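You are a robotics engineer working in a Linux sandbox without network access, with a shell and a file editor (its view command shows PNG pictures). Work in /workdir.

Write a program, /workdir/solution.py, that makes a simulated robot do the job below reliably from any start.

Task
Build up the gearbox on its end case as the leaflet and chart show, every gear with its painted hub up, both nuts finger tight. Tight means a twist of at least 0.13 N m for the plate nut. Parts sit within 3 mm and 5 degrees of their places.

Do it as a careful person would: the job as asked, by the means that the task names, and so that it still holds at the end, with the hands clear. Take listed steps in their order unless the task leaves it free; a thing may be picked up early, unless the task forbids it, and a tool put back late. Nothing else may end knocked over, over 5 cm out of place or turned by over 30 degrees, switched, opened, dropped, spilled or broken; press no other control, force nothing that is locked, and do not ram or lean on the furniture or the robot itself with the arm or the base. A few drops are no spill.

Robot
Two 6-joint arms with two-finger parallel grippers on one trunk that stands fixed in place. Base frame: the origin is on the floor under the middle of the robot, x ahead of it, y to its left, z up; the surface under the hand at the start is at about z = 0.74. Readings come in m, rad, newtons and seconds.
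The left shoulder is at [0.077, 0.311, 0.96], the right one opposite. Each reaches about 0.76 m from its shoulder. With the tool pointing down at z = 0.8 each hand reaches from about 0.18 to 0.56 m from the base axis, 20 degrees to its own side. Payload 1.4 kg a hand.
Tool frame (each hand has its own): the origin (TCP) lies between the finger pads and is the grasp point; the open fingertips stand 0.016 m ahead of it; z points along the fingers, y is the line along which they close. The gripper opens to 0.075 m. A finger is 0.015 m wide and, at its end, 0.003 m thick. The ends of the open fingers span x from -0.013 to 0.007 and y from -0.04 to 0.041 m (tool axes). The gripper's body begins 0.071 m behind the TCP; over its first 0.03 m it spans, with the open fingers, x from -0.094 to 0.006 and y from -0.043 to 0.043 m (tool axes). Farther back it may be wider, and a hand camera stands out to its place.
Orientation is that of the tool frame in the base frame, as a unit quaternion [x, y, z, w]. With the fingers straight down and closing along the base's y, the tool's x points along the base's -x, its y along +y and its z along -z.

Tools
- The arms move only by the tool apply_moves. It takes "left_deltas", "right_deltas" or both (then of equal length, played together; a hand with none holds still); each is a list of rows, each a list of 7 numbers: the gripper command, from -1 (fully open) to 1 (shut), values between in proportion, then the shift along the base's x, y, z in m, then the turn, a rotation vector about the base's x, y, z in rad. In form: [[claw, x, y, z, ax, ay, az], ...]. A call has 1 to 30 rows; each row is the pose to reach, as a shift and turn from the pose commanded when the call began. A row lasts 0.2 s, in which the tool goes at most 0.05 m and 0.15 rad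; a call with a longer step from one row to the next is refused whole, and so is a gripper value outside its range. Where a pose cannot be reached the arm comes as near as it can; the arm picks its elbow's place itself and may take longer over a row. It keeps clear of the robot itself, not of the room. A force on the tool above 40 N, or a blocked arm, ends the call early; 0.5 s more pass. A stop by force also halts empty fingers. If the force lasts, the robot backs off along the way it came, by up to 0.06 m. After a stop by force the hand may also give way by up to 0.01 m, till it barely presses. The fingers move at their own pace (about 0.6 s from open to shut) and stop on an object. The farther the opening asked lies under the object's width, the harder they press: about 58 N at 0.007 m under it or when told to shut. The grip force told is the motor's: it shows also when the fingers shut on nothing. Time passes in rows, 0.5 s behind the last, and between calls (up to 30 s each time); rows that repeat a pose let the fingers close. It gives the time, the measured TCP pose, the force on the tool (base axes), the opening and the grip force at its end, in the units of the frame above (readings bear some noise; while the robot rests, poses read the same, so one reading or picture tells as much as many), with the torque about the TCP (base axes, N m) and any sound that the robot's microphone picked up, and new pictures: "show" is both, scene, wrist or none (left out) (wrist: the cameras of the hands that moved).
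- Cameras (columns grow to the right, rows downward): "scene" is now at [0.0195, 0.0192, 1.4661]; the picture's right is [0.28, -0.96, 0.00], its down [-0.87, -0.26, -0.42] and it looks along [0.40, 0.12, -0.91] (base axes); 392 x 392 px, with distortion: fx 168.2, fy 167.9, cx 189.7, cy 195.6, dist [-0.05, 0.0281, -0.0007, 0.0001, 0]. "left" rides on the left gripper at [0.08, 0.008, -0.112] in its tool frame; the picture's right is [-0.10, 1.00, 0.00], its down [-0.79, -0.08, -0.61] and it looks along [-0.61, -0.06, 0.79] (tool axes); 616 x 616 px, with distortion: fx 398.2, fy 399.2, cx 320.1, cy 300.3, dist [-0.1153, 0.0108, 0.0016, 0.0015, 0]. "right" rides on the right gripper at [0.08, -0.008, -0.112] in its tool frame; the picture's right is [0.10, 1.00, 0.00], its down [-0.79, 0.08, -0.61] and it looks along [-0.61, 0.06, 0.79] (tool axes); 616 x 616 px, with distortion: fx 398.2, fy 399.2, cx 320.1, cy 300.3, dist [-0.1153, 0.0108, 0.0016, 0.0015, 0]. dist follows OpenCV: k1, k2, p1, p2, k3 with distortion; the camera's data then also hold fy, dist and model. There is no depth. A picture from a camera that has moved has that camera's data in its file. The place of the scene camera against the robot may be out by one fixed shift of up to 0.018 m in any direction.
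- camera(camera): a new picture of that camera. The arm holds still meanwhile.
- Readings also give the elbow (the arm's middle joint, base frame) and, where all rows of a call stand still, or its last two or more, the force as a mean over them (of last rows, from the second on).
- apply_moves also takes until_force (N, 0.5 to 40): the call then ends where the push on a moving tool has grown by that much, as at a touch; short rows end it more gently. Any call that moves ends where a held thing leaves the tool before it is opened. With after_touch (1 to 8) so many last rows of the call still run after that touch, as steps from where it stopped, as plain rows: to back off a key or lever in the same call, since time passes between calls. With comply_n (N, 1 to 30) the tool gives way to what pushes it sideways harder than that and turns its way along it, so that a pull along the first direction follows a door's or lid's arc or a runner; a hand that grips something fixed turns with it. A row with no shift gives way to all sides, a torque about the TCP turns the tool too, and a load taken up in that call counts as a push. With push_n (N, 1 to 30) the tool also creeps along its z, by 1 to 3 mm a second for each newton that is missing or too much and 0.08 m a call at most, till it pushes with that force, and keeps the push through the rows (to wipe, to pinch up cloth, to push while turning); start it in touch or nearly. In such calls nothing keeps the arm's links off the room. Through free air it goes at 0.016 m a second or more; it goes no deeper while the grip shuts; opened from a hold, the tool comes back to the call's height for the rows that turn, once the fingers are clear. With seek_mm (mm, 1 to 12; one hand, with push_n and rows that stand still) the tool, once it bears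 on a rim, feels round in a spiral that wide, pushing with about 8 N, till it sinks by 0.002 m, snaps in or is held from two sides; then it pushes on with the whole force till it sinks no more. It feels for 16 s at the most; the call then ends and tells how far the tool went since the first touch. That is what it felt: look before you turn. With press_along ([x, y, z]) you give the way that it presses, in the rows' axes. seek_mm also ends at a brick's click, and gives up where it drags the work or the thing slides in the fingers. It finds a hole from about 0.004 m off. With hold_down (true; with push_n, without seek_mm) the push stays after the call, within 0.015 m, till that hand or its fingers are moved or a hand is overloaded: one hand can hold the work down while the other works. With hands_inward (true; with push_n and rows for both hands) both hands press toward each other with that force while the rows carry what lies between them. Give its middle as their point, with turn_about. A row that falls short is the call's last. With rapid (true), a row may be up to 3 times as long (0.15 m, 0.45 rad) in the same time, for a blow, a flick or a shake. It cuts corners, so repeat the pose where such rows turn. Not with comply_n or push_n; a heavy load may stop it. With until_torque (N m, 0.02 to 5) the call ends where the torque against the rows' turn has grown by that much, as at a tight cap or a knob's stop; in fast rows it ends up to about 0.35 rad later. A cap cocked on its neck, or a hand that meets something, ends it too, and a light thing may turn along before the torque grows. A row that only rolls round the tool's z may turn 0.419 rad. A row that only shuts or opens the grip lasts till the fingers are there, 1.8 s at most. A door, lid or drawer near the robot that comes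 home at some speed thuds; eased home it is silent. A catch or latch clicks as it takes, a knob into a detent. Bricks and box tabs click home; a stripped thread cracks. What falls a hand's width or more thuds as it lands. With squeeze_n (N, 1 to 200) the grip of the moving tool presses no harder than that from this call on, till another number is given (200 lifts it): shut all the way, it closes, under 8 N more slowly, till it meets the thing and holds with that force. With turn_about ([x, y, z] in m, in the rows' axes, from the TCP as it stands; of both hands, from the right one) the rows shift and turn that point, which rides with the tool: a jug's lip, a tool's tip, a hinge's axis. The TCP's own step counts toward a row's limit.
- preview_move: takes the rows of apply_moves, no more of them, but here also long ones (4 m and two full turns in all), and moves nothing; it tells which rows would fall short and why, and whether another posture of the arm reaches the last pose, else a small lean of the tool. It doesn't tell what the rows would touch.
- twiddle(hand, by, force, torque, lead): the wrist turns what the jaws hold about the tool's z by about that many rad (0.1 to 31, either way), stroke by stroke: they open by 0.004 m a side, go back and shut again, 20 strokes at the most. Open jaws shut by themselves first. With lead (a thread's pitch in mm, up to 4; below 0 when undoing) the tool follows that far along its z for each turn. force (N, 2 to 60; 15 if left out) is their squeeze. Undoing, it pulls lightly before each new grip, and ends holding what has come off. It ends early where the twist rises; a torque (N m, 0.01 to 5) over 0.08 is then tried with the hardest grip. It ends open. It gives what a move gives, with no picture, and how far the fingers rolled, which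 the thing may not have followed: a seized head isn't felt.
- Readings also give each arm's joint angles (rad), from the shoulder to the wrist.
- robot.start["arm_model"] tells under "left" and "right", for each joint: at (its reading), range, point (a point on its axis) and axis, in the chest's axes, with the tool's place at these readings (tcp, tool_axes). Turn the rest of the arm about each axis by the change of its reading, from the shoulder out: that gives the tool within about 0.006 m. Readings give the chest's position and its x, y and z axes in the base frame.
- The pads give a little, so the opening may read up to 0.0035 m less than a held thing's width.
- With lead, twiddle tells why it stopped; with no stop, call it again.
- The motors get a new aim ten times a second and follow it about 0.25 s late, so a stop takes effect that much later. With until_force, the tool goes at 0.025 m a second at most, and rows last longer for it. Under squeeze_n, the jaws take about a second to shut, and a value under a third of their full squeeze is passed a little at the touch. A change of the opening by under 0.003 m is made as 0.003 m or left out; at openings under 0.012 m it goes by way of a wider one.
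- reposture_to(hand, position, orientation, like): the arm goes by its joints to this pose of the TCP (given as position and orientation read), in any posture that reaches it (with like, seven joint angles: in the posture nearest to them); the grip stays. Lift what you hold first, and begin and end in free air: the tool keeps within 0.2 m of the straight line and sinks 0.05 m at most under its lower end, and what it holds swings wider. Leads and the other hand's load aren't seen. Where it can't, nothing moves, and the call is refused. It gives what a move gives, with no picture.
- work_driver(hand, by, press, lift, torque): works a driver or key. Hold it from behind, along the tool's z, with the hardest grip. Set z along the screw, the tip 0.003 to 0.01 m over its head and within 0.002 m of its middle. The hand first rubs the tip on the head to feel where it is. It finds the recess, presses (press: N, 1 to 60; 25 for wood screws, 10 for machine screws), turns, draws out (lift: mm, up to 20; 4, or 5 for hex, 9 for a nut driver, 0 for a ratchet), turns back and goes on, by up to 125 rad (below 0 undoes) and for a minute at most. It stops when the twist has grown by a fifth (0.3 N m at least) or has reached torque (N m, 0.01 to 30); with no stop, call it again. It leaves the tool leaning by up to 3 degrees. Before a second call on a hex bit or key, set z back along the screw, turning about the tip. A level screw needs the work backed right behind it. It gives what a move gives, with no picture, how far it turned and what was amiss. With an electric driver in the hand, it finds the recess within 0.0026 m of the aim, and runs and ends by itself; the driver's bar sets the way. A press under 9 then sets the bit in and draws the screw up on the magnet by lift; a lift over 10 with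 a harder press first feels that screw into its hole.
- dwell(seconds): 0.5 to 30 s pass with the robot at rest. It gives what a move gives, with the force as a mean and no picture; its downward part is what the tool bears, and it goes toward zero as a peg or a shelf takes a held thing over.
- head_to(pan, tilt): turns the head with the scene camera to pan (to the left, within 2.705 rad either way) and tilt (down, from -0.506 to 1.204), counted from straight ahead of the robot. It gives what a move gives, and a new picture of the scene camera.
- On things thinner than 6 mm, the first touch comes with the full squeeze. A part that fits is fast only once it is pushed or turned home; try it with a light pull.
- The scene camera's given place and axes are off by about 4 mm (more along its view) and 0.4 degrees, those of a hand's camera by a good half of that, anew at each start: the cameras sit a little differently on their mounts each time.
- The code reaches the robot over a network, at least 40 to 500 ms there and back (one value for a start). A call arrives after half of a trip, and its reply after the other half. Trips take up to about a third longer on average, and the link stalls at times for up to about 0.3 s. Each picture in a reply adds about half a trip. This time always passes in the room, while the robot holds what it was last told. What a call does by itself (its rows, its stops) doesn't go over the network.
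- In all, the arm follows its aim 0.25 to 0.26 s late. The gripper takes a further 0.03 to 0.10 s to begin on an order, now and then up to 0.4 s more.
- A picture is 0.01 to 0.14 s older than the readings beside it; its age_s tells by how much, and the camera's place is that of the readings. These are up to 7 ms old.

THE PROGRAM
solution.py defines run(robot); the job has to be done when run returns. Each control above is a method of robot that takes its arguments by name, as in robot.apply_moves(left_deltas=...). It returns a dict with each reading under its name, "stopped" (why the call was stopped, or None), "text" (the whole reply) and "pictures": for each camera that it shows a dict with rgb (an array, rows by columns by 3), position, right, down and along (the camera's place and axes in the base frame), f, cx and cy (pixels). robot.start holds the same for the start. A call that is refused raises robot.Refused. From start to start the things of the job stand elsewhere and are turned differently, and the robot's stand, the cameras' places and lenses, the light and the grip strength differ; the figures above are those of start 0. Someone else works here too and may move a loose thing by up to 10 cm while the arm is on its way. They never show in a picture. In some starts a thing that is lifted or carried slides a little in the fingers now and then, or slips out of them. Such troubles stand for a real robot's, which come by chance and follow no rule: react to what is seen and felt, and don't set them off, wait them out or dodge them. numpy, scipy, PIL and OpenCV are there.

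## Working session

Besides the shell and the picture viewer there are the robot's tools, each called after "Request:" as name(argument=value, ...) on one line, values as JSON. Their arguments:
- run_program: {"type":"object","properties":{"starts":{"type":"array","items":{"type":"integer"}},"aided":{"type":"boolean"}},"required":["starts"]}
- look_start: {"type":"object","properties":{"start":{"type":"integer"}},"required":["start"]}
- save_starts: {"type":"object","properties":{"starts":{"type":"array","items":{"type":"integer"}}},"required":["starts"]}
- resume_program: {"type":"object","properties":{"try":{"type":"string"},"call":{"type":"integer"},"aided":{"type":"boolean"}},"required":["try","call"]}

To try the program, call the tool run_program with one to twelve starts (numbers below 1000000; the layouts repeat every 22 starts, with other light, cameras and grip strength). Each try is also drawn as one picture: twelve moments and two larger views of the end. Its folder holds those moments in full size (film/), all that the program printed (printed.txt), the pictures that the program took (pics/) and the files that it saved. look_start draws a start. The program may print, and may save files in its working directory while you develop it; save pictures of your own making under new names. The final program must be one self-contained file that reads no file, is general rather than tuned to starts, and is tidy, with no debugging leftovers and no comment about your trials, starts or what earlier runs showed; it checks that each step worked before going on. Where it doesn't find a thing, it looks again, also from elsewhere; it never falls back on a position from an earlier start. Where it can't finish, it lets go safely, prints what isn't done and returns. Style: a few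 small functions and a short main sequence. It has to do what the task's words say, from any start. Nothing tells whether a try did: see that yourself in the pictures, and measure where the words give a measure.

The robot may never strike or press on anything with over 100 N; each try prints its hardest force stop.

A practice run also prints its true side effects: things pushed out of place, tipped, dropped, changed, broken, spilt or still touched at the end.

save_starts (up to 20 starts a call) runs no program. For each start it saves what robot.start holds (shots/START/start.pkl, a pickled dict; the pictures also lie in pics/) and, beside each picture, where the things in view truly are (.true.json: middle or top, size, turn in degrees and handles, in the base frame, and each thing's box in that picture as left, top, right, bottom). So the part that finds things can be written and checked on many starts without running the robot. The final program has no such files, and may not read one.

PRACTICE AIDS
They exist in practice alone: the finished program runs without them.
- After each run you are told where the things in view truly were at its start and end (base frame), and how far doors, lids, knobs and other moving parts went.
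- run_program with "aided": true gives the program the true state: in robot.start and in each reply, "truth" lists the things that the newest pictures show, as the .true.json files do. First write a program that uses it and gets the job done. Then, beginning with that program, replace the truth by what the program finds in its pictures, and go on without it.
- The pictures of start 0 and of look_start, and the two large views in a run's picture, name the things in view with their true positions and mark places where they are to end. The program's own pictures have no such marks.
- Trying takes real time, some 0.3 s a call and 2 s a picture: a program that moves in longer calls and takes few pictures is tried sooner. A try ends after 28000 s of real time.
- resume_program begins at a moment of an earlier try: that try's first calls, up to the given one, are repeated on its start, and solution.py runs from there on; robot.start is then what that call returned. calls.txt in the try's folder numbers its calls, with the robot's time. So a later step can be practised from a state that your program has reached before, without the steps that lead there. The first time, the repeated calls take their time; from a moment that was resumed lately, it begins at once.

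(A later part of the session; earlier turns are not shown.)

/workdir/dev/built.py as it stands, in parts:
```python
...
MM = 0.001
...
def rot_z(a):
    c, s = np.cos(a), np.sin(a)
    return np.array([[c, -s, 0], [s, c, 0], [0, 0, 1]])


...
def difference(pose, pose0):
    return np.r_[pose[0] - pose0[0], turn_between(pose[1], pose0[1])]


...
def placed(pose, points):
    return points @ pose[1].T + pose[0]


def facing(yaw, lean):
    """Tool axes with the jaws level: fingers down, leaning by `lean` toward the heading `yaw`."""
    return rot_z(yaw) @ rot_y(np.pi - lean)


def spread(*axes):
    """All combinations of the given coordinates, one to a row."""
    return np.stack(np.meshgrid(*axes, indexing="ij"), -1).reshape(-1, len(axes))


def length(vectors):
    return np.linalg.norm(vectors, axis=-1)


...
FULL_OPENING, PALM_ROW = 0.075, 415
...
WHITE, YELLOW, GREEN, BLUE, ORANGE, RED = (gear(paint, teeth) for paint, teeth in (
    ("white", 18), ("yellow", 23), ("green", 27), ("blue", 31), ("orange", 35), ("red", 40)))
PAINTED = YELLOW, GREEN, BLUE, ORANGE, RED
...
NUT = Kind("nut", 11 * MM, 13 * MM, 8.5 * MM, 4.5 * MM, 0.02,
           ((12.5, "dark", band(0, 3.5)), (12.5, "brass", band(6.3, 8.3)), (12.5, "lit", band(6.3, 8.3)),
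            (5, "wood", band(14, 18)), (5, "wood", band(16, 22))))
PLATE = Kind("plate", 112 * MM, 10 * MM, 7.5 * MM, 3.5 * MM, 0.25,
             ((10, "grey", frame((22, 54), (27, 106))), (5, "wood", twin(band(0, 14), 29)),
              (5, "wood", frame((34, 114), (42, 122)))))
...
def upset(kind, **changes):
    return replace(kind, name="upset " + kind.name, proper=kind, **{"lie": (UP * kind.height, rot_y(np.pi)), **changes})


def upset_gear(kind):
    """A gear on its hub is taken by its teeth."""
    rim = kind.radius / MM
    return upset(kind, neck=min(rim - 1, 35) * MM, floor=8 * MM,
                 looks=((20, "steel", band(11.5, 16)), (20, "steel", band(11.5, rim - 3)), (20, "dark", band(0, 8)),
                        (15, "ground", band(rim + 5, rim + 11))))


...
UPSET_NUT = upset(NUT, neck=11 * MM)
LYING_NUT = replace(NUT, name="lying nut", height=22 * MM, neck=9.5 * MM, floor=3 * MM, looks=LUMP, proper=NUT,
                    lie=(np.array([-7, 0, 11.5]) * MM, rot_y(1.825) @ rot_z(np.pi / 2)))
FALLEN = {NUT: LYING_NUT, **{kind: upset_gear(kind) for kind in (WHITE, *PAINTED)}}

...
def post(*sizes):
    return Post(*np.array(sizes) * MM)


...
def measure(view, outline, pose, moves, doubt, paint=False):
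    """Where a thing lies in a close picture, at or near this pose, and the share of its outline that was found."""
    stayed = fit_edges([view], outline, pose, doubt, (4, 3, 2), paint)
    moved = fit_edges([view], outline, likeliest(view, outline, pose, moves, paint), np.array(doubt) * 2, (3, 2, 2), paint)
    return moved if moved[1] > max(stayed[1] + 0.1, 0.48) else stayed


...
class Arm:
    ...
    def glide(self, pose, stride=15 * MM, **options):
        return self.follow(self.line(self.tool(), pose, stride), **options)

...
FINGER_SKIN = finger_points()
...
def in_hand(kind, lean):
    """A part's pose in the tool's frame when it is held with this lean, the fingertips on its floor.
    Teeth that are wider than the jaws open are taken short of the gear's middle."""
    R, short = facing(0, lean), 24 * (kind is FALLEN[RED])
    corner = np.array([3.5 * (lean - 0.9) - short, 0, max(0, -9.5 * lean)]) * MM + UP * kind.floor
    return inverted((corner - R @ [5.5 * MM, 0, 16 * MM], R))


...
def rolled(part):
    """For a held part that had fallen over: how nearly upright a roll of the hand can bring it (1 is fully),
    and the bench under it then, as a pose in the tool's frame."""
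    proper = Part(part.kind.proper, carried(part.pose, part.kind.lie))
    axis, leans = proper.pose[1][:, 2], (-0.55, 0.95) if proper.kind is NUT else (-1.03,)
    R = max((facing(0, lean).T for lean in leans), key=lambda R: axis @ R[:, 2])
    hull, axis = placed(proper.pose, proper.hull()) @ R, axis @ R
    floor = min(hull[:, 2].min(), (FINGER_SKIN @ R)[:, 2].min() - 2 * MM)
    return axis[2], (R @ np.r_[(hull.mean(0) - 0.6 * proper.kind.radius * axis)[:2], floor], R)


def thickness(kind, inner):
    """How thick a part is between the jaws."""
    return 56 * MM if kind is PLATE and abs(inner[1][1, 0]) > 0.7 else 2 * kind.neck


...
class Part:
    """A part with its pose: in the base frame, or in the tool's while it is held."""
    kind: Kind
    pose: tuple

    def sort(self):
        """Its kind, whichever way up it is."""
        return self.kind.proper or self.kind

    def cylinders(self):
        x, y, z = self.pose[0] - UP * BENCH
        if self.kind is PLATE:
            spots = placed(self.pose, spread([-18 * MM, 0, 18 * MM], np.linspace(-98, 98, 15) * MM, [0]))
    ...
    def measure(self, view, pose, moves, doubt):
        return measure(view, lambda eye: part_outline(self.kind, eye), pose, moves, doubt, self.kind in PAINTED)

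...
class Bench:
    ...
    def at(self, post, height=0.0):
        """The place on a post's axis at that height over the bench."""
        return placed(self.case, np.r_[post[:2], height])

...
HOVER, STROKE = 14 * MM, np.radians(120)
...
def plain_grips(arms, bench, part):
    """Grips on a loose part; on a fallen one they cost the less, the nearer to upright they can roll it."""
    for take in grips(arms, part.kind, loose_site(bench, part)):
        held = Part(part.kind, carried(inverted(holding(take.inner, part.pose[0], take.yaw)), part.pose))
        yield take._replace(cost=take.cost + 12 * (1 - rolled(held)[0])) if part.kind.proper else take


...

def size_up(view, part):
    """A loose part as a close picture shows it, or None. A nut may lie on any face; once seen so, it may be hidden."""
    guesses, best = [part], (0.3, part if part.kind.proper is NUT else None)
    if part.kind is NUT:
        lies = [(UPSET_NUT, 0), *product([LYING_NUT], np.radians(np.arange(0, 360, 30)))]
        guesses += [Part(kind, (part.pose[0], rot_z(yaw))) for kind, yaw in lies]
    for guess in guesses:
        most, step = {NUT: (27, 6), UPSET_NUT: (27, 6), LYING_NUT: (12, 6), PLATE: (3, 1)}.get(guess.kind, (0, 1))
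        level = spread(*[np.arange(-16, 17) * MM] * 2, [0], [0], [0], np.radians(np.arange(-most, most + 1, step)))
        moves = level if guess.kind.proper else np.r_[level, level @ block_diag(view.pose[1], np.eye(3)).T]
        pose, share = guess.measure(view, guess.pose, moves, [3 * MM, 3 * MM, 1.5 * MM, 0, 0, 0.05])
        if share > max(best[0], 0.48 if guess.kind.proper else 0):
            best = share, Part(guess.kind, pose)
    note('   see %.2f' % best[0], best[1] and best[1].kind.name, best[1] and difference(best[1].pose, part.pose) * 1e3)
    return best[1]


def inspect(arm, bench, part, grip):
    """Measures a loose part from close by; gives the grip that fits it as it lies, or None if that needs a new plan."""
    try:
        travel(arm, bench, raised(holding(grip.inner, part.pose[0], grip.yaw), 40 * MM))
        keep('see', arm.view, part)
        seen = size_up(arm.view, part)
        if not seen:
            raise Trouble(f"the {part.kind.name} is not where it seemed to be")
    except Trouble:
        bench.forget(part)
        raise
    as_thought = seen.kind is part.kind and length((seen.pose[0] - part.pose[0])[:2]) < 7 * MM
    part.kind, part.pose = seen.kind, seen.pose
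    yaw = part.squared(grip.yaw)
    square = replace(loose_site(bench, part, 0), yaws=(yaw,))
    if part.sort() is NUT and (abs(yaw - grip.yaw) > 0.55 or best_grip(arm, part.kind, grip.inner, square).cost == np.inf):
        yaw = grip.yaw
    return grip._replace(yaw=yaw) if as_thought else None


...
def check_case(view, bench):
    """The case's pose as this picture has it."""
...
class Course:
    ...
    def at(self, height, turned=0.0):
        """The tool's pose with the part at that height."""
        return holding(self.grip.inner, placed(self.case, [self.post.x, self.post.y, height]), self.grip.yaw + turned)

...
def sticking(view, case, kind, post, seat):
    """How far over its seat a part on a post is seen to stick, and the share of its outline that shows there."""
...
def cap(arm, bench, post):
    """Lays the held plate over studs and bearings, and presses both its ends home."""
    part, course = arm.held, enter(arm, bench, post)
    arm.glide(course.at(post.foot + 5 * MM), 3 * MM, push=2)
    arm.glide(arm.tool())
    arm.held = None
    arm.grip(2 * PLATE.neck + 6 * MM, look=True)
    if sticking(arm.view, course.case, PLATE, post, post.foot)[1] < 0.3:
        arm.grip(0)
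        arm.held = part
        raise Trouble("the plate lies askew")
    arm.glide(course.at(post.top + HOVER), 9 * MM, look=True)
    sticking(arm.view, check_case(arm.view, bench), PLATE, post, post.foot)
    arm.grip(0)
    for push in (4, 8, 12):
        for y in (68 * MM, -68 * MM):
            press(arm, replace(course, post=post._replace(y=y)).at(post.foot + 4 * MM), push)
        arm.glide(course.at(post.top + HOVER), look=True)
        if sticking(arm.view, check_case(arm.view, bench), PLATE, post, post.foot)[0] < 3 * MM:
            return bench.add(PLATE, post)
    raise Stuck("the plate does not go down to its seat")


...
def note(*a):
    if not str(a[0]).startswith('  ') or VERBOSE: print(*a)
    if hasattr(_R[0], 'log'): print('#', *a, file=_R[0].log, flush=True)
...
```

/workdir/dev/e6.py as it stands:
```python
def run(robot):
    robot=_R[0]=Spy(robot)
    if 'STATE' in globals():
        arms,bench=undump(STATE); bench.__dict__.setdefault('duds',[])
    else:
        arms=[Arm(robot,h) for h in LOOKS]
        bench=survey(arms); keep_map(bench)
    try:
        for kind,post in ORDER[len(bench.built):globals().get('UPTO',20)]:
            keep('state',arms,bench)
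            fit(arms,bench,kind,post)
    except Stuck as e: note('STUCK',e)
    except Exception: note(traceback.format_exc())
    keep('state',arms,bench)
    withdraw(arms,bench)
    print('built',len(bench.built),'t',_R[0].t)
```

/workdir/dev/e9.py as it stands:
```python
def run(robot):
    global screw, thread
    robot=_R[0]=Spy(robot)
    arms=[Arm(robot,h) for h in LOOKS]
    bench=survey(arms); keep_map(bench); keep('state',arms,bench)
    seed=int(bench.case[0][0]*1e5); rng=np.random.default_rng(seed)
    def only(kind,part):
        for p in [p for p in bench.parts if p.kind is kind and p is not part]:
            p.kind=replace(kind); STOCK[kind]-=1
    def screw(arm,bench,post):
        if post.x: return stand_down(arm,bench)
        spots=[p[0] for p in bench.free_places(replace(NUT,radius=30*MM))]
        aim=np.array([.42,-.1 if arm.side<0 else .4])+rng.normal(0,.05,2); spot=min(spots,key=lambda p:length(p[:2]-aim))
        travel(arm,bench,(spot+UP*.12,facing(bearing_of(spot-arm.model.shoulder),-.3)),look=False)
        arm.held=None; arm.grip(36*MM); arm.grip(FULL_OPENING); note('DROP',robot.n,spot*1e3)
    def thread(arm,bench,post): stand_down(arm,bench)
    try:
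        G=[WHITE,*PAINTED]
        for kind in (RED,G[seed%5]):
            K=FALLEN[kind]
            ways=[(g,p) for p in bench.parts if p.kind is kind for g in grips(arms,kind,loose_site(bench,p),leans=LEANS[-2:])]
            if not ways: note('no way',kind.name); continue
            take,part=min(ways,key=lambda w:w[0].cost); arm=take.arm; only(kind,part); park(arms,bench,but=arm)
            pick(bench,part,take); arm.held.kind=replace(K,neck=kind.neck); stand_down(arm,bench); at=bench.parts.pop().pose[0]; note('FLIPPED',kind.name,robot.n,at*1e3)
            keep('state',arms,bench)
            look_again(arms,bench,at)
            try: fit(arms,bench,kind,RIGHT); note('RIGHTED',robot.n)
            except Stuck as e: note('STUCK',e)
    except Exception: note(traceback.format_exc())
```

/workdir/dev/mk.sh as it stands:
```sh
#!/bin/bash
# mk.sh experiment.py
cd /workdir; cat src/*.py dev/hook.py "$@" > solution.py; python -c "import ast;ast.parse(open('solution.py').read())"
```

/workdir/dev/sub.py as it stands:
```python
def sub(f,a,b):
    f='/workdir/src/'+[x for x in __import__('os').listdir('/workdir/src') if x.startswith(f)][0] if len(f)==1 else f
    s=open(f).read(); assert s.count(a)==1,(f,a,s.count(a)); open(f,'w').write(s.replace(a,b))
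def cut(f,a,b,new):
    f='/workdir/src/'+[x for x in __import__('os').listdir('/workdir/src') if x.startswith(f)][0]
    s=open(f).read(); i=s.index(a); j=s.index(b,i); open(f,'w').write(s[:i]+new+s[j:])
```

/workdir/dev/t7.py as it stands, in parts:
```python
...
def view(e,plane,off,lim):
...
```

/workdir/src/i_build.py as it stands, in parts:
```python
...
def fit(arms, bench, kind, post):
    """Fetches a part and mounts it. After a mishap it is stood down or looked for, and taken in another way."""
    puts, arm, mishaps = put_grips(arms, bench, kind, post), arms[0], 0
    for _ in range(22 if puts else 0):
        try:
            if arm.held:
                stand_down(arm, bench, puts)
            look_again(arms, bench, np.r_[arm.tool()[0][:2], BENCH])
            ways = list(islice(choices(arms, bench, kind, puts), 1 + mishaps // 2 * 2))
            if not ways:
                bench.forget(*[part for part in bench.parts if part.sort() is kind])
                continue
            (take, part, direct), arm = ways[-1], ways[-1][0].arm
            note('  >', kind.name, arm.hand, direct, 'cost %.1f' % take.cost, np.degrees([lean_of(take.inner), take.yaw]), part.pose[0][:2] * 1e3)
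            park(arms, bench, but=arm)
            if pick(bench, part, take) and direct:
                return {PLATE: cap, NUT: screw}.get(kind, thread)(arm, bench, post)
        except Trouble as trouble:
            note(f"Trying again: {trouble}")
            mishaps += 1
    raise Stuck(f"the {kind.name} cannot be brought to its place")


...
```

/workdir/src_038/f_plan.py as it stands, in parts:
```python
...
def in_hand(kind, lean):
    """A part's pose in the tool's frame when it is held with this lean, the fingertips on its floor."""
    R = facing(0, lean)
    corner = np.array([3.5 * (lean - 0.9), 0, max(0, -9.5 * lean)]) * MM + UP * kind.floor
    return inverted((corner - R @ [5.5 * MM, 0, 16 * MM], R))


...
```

View /workdir/pics/m.png

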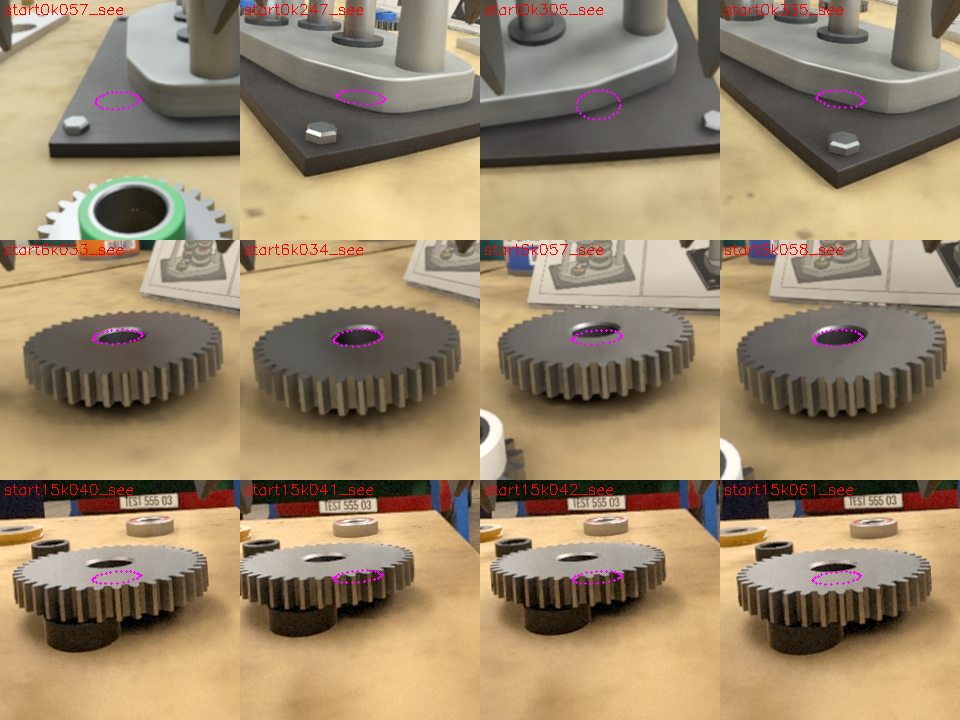

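```bash
cd /workdir/dev; python - <<'E'
from sub import *
sub('f','''    """A part's pose in the tool's frame when it is held with this lean, the fingertips on its floor.
    Teeth that are wider than the jaws open are taken short of the gear's middle."""
    R, short = facing(0, lean), 24 * (kind is FALLEN[RED])
    corner = np.array([3.5 * (lean - 0.9) - short, 0,''','''    """A part's pose in the tool's frame when it is held with this lean, the fingertips on its floor."""
    R = facing(0, lean)
    corner = np.array([3.5 * (lean - 0.9), 0,''')
cut('f','    axis, leans = proper','def thickness','''    axis, (leans, ahead) = proper.pose[1][:, 2], ((-0.55, 0.95), 0) if proper.kind is NUT else ((-1.03,), 32 * MM)
    R = max((facing(0, lean).T for lean in leans), key=lambda R: axis @ R[:, 2])
    hull = placed(proper.pose, proper.hull()) @ R
    floor = min(hull[:, 2].min(), (FINGER_SKIN @ R)[:, 2].min() - 2 * MM)
    return axis @ R[:, 2], (R @ [hull[:, 0].mean() + ahead, 0, floor], R)


''')
sub('d','''    """A gear on its hub is taken by its teeth."""
    rim = kind.radius / MM
    return upset(kind, neck=min(rim - 1, 35) * MM,''','''    """A gear on its hub is taken by its teeth."""
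    rim = kind.radius / MM
    return upset(kind, neck=(rim - 1) * MM,''')
sub('d','for kind in (WHITE, *PAINTED)}}','for kind in (WHITE, *PAINTED) if 2 * kind.radius < FULL_OPENING}}')
sub('g','''    """A part with its pose: in the base frame, or in the tool's while it is held."""
    kind: Kind
    pose: tuple
''','''    """A part with its pose: in the base frame, or in the tool's while it is held. It is `down` once a close look
    has shown how it fell over."""
    kind: Kind
    pose: tuple
    down: bool = False
''')
sub('h','if part.kind.proper else take','if part.down else take')
cut('h','def size_up','def inspect','''def size_up(view, part):
    """A loose part as a close picture shows it, or None; a nut may lie on any face."""
    guesses, best, doubt = [part], (0.3, None), [3 * MM, 3 * MM, 1.5 * MM, 0, 0, 0.05]
    if part.down:
        pose, share = part.measure(view, part.pose, np.zeros((1, 6)), np.divide(doubt, 3))
        return replace(part, pose=pose) if share > 0.5 else part
    if part.kind is NUT:
        lies = [(UPSET_NUT, 0), *product([LYING_NUT], np.radians(np.arange(0, 360, 30)))]
        guesses += [Part(kind, (part.pose[0], rot_z(yaw))) for kind, yaw in lies]
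    for guess in guesses:
        most, step = {NUT: (27, 6), UPSET_NUT: (27, 6), LYING_NUT: (12, 6), PLATE: (3, 1)}.get(guess.kind, (0, 1))
        level = spread(*[np.arange(-16, 17) * MM] * 2, [0], [0], [0], np.radians(np.arange(-most, most + 1, step)))
        moves = level if guess.kind.proper else np.r_[level, level @ block_diag(view.pose[1], np.eye(3)).T]
        pose, share = guess.measure(view, guess.pose, moves, doubt)
        if share > max(best[0], 0.5 if guess.kind.proper else 0):
            best = share, Part(guess.kind, pose, bool(guess.kind.proper))
    note('   see %.2f' % best[0], best[1] and best[1].kind.name, best[1] and difference(best[1].pose, part.pose) * 1e3)
    return best[1]


''')
sub('h','''    as_thought = seen.kind is part.kind and length((seen.pose[0] - part.pose[0])[:2]) < 7 * MM
    part.kind, part.pose = seen.kind, seen.pose
''','''    as_thought = seen.down == part.down and length((seen.pose[0] - part.pose[0])[:2]) < 7 * MM
    part.kind, part.pose, part.down = seen.kind, seen.pose, seen.down
''')
E
cd ..; sed -i 's/for kind in (RED,G\[seed%5\]):/for kind in ((WHITE,BLUE) if seed%2 else (YELLOW,WHITE)):/' dev/e9.py; sed -i 's/range(22 if puts/range(globals().get("TRIES",22) if puts/' src/i_build.py; echo "TRIES=7" >> dev/e9.py; dev/mk.sh dev/e9.py; sed -i 's/globals().get("TRIES",22)/22/' src/i_build.py
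```

```text
(no output)
```

Request:
run_program(starts=[3,6,15])

```text
start 3: the program ran to its end; ended at 196 s after 69 calls; force stops 0; side effects: none; picture: runs/041_start3/film.png
truly, at the start (base frame, m): eighteen tooth gear middle [0.677, 0.279, 0.75], turned -100.0 degrees; forty tooth gear middle [0.609, 0.517, 0.75], turned 58.0 degrees; twenty-three tooth gear middle [0.499, 0.561, 0.75], turned -61.0 degrees; spacer sleeve middle [0.496, -0.074, 0.745], turned 110.0 degrees; synchro hub middle [0.531, -0.258, 0.745], turned -105.0 degrees; twenty-three tooth gear middle [0.434, 0.281, 0.75], turned -118.0 degrees; thirty-five tooth gear middle [0.401, 0.377, 0.75], turned 33.0 degrees; spacer sleeve middle [0.356, -0.102, 0.745], turned 82.0 degrees; spacer sleeve middle [0.358, 0.043, 0.745], turned 150.0 degrees; twenty-seven tooth gear middle [0.384, 0.479, 0.75], turned 57.0 degrees; thirty-one tooth gear middle [0.558, 0.402, 0.75], turned 116.0 degrees; spacer sleeve middle [0.355, -0.383, 0.745], turned 8.0 degrees; synchro hub middle [0.529, -0.37, 0.745], turned -134.0 degrees; thirty-one tooth gear middle [0.692, 0.157, 0.75], turned -165.0 degrees; twenty-seven tooth gear middle [0.569, 0.303, 0.75], turned 174.0 degrees; sealed bearing middle [0.381, -0.226, 0.746], turned -178.0 degrees
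truly, at the end (base frame, m): eighteen tooth gear middle [0.677, 0.279, 0.75], turned -100.0 degrees; forty tooth gear middle [0.609, 0.517, 0.75], turned 58.0 degrees; twenty-three tooth gear middle [0.499, 0.561, 0.75], turned -61.0 degrees; spacer sleeve middle [0.496, -0.074, 0.745], turned 110.0 degrees; synchro hub middle [0.531, -0.258, 0.745], turned -105.0 degrees; twenty-three tooth gear middle [0.491, 0.461, 0.75], turned -111.0 degrees; thirty-five tooth gear middle [0.401, 0.377, 0.75], turned 33.0 degrees; spacer sleeve middle [0.356, -0.102, 0.745], turned 82.0 degrees; spacer sleeve middle [0.358, 0.043, 0.745], turned 150.0 degrees; twenty-seven tooth gear middle [0.384, 0.479, 0.75], turned 57.0 degrees; thirty-one tooth gear middle [0.558, 0.402, 0.75], turned 116.0 degrees; spacer sleeve middle [0.355, -0.383, 0.745], turned 8.0 degrees; synchro hub middle [0.529, -0.37, 0.745], turned -134.0 degrees; thirty-one tooth gear middle [0.692, 0.157, 0.75], turned -165.0 degrees; twenty-seven tooth gear middle [0.569, 0.303, 0.75], turned 174.0 degrees; sealed bearing middle [0.381, -0.226, 0.746], turned -178.0 degrees
FLIPPED yellow gear 29 [352.3 274.1 740. ]
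RIGHTED 69
no way white gear

start 6: the program ran to its end; ended at 683 s after 219 calls; force stops 0; side effects: gb idler on the floor; picture: runs/041_start6/film.png
truly, at the start (base frame, m): eighteen tooth gear middle [0.442, 0.552, 0.75], turned 156.0 degrees; forty tooth gear middle [0.282, 0.72, 0.75], turned -113.0 degrees; twenty-three tooth gear middle [0.357, 0.512, 0.75], turned 105.0 degrees; spacer sleeve middle [0.55, 0.098, 0.745], turned 18.0 degrees; synchro hub middle [0.567, -0.283, 0.745], turned -80.0 degrees; twenty-three tooth gear middle [0.272, 0.348, 0.75], turned 20.0 degrees; thirty-five tooth gear middle [0.255, 0.498, 0.75], turned -69.0 degrees; spacer sleeve middle [0.303, -0.096, 0.745], turned 84.0 degrees; spacer sleeve middle [0.259, -0.168, 0.745], turned 173.0 degrees; twenty-seven tooth gear middle [0.322, 0.613, 0.75], turned 100.0 degrees; thirty-one tooth gear middle [0.53, 0.396, 0.75], turned 64.0 degrees; spacer sleeve middle [0.612, -0.127, 0.745], turned -158.0 degrees; synchro hub middle [0.492, -0.094, 0.745], turned 109.0 degrees; thirty-one tooth gear middle [0.56, 0.174, 0.75], turned 21.0 degrees; twenty-seven tooth gear middle [0.421, 0.43, 0.75], turned 133.0 degrees; sealed bearing middle [0.481, -0.174, 0.746], turned -3.0 degrees
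truly, at the end (base frame, m): eighteen tooth gear middle [0.442, 0.552, 0.75], turned 156.0 degrees; forty tooth gear middle [0.282, 0.72, 0.75], turned -113.0 degrees; spacer sleeve middle [0.55, 0.098, 0.745], turned 18.0 degrees; synchro hub middle [0.567, -0.283, 0.745], turned -80.0 degrees; twenty-three tooth gear middle [0.272, 0.348, 0.75], turned 20.0 degrees; thirty-five tooth gear middle [0.255, 0.498, 0.75], turned -69.0 degrees; spacer sleeve middle [0.303, -0.096, 0.745], turned 84.0 degrees; spacer sleeve middle [0.259, -0.168, 0.745], turned 173.0 degrees; twenty-seven tooth gear middle [0.322, 0.613, 0.75], turned 100.0 degrees; thirty-one tooth gear middle [0.53, 0.396, 0.75], turned 64.0 degrees; synchro hub middle [0.492, -0.094, 0.745], turned 109.0 degrees; thirty-one tooth gear middle [0.56, 0.174, 0.75], turned 21.0 degrees; twenty-seven tooth gear middle [0.421, 0.43, 0.75], turned 133.0 degrees; sealed bearing middle [0.481, -0.174, 0.746], turned -3.0 degrees; sealed bearing middle [0.572, -0.194, 0.746], turned -7.0 degrees; bearing plate middle [0.335, 0.038, 0.745], turned 171.0 degrees
  ! 31 ['heard: thud, thud']
FLIPPED yellow gear 31 [276. 224. 740.]
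STUCK the yellow gear cannot be brought to its place
no way white gear

start 15: the program ran to its end; ended at 226 s after 73 calls; force stops 0; side effects: none; picture: runs/041_start15/film.png
truly, at the start (base frame, m): eighteen tooth gear middle [0.548, 0.486, 0.75], turned 29.0 degrees; forty tooth gear middle [0.526, 0.64, 0.75], turned 20.0 degrees; twenty-three tooth gear middle [0.4, 0.579, 0.75], turned -46.0 degrees; spacer sleeve middle [0.239, 0.19, 0.745], turned 25.0 degrees; synchro hub middle [0.418, -0.247, 0.745], turned 81.0 degrees; twenty-three tooth gear middle [0.271, 0.315, 0.75], turned 145.0 degrees; thirty-five tooth gear middle [0.305, 0.519, 0.75], turned 150.0 degrees; spacer sleeve middle [0.618, -0.051, 0.745], turned -52.0 degrees; spacer sleeve middle [0.355, -0.177, 0.745], turned -161.0 degrees; twenty-seven tooth gear middle [0.288, 0.657, 0.75], turned -101.0 degrees; thirty-one tooth gear middle [0.421, 0.489, 0.75], turned 106.0 degrees; synchro hub middle [0.559, 0.158, 0.745], turned -73.0 degrees; thirty-one tooth gear middle [0.52, 0.262, 0.75], turned -131.0 degrees; twenty-seven tooth gear middle [0.468, 0.383, 0.75], turned -106.0 degrees; sealed bearing middle [0.291, -0.253, 0.746], turned -45.0 degrees; sealed bearing middle [0.54, 0.079, 0.746], turned 121.0 degrees
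truly, at the end (base frame, m): eighteen tooth gear middle [0.548, 0.486, 0.75], turned 29.0 degrees; forty tooth gear middle [0.526, 0.64, 0.75], turned 20.0 degrees; twenty-three tooth gear middle [0.286, -0.104, 0.75], turned 8.0 degrees; synchro hub middle [0.418, -0.247, 0.745], turned 81.0 degrees; twenty-three tooth gear middle [0.271, 0.315, 0.75], turned 145.0 degrees; thirty-five tooth gear middle [0.305, 0.519, 0.75], turned 150.0 degrees; spacer sleeve middle [0.355, -0.177, 0.745], turned -161.0 degrees; twenty-seven tooth gear middle [0.288, 0.657, 0.75], turned -101.0 degrees; thirty-one tooth gear middle [0.421, 0.489, 0.75], turned 106.0 degrees; synchro hub middle [0.559, 0.158, 0.745], turned -73.0 degrees; thirty-one tooth gear middle [0.52, 0.262, 0.75], turned -131.0 degrees; twenty-seven tooth gear middle [0.468, 0.383, 0.75], turned -106.0 degrees; sealed bearing middle [0.291, -0.253, 0.746], turned -45.0 degrees; sealed bearing middle [0.54, 0.079, 0.746], turned 121.0 degrees; bearing plate middle [0.444, 0.005, 0.745], turned 0.0 degrees; plate nut middle [0.533, -0.199, 0.747], turned -67.0 degrees
FLIPPED yellow gear 29 [250.  451.4 740. ]
RIGHTED 73
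no way white gear
```

```bash
cd /workdir/dev; python - <<'E'
from sub import *
sub('i','''    arm.glide(course.at(post.top + HOVER), 9 * MM, look=True)
    sticking(arm.view, check_case(arm.view, bench), PLATE, post, post.foot)
''','''    arm.glide(course.at(post.top + HOVER), 9 * MM)
''')
E
cd ..; cp -r src src_042; dev/mk.sh dev/e6.py; df -h /workdir | tail -1
```

```text
/dev/vda        252G   15G   67G  19% /
```

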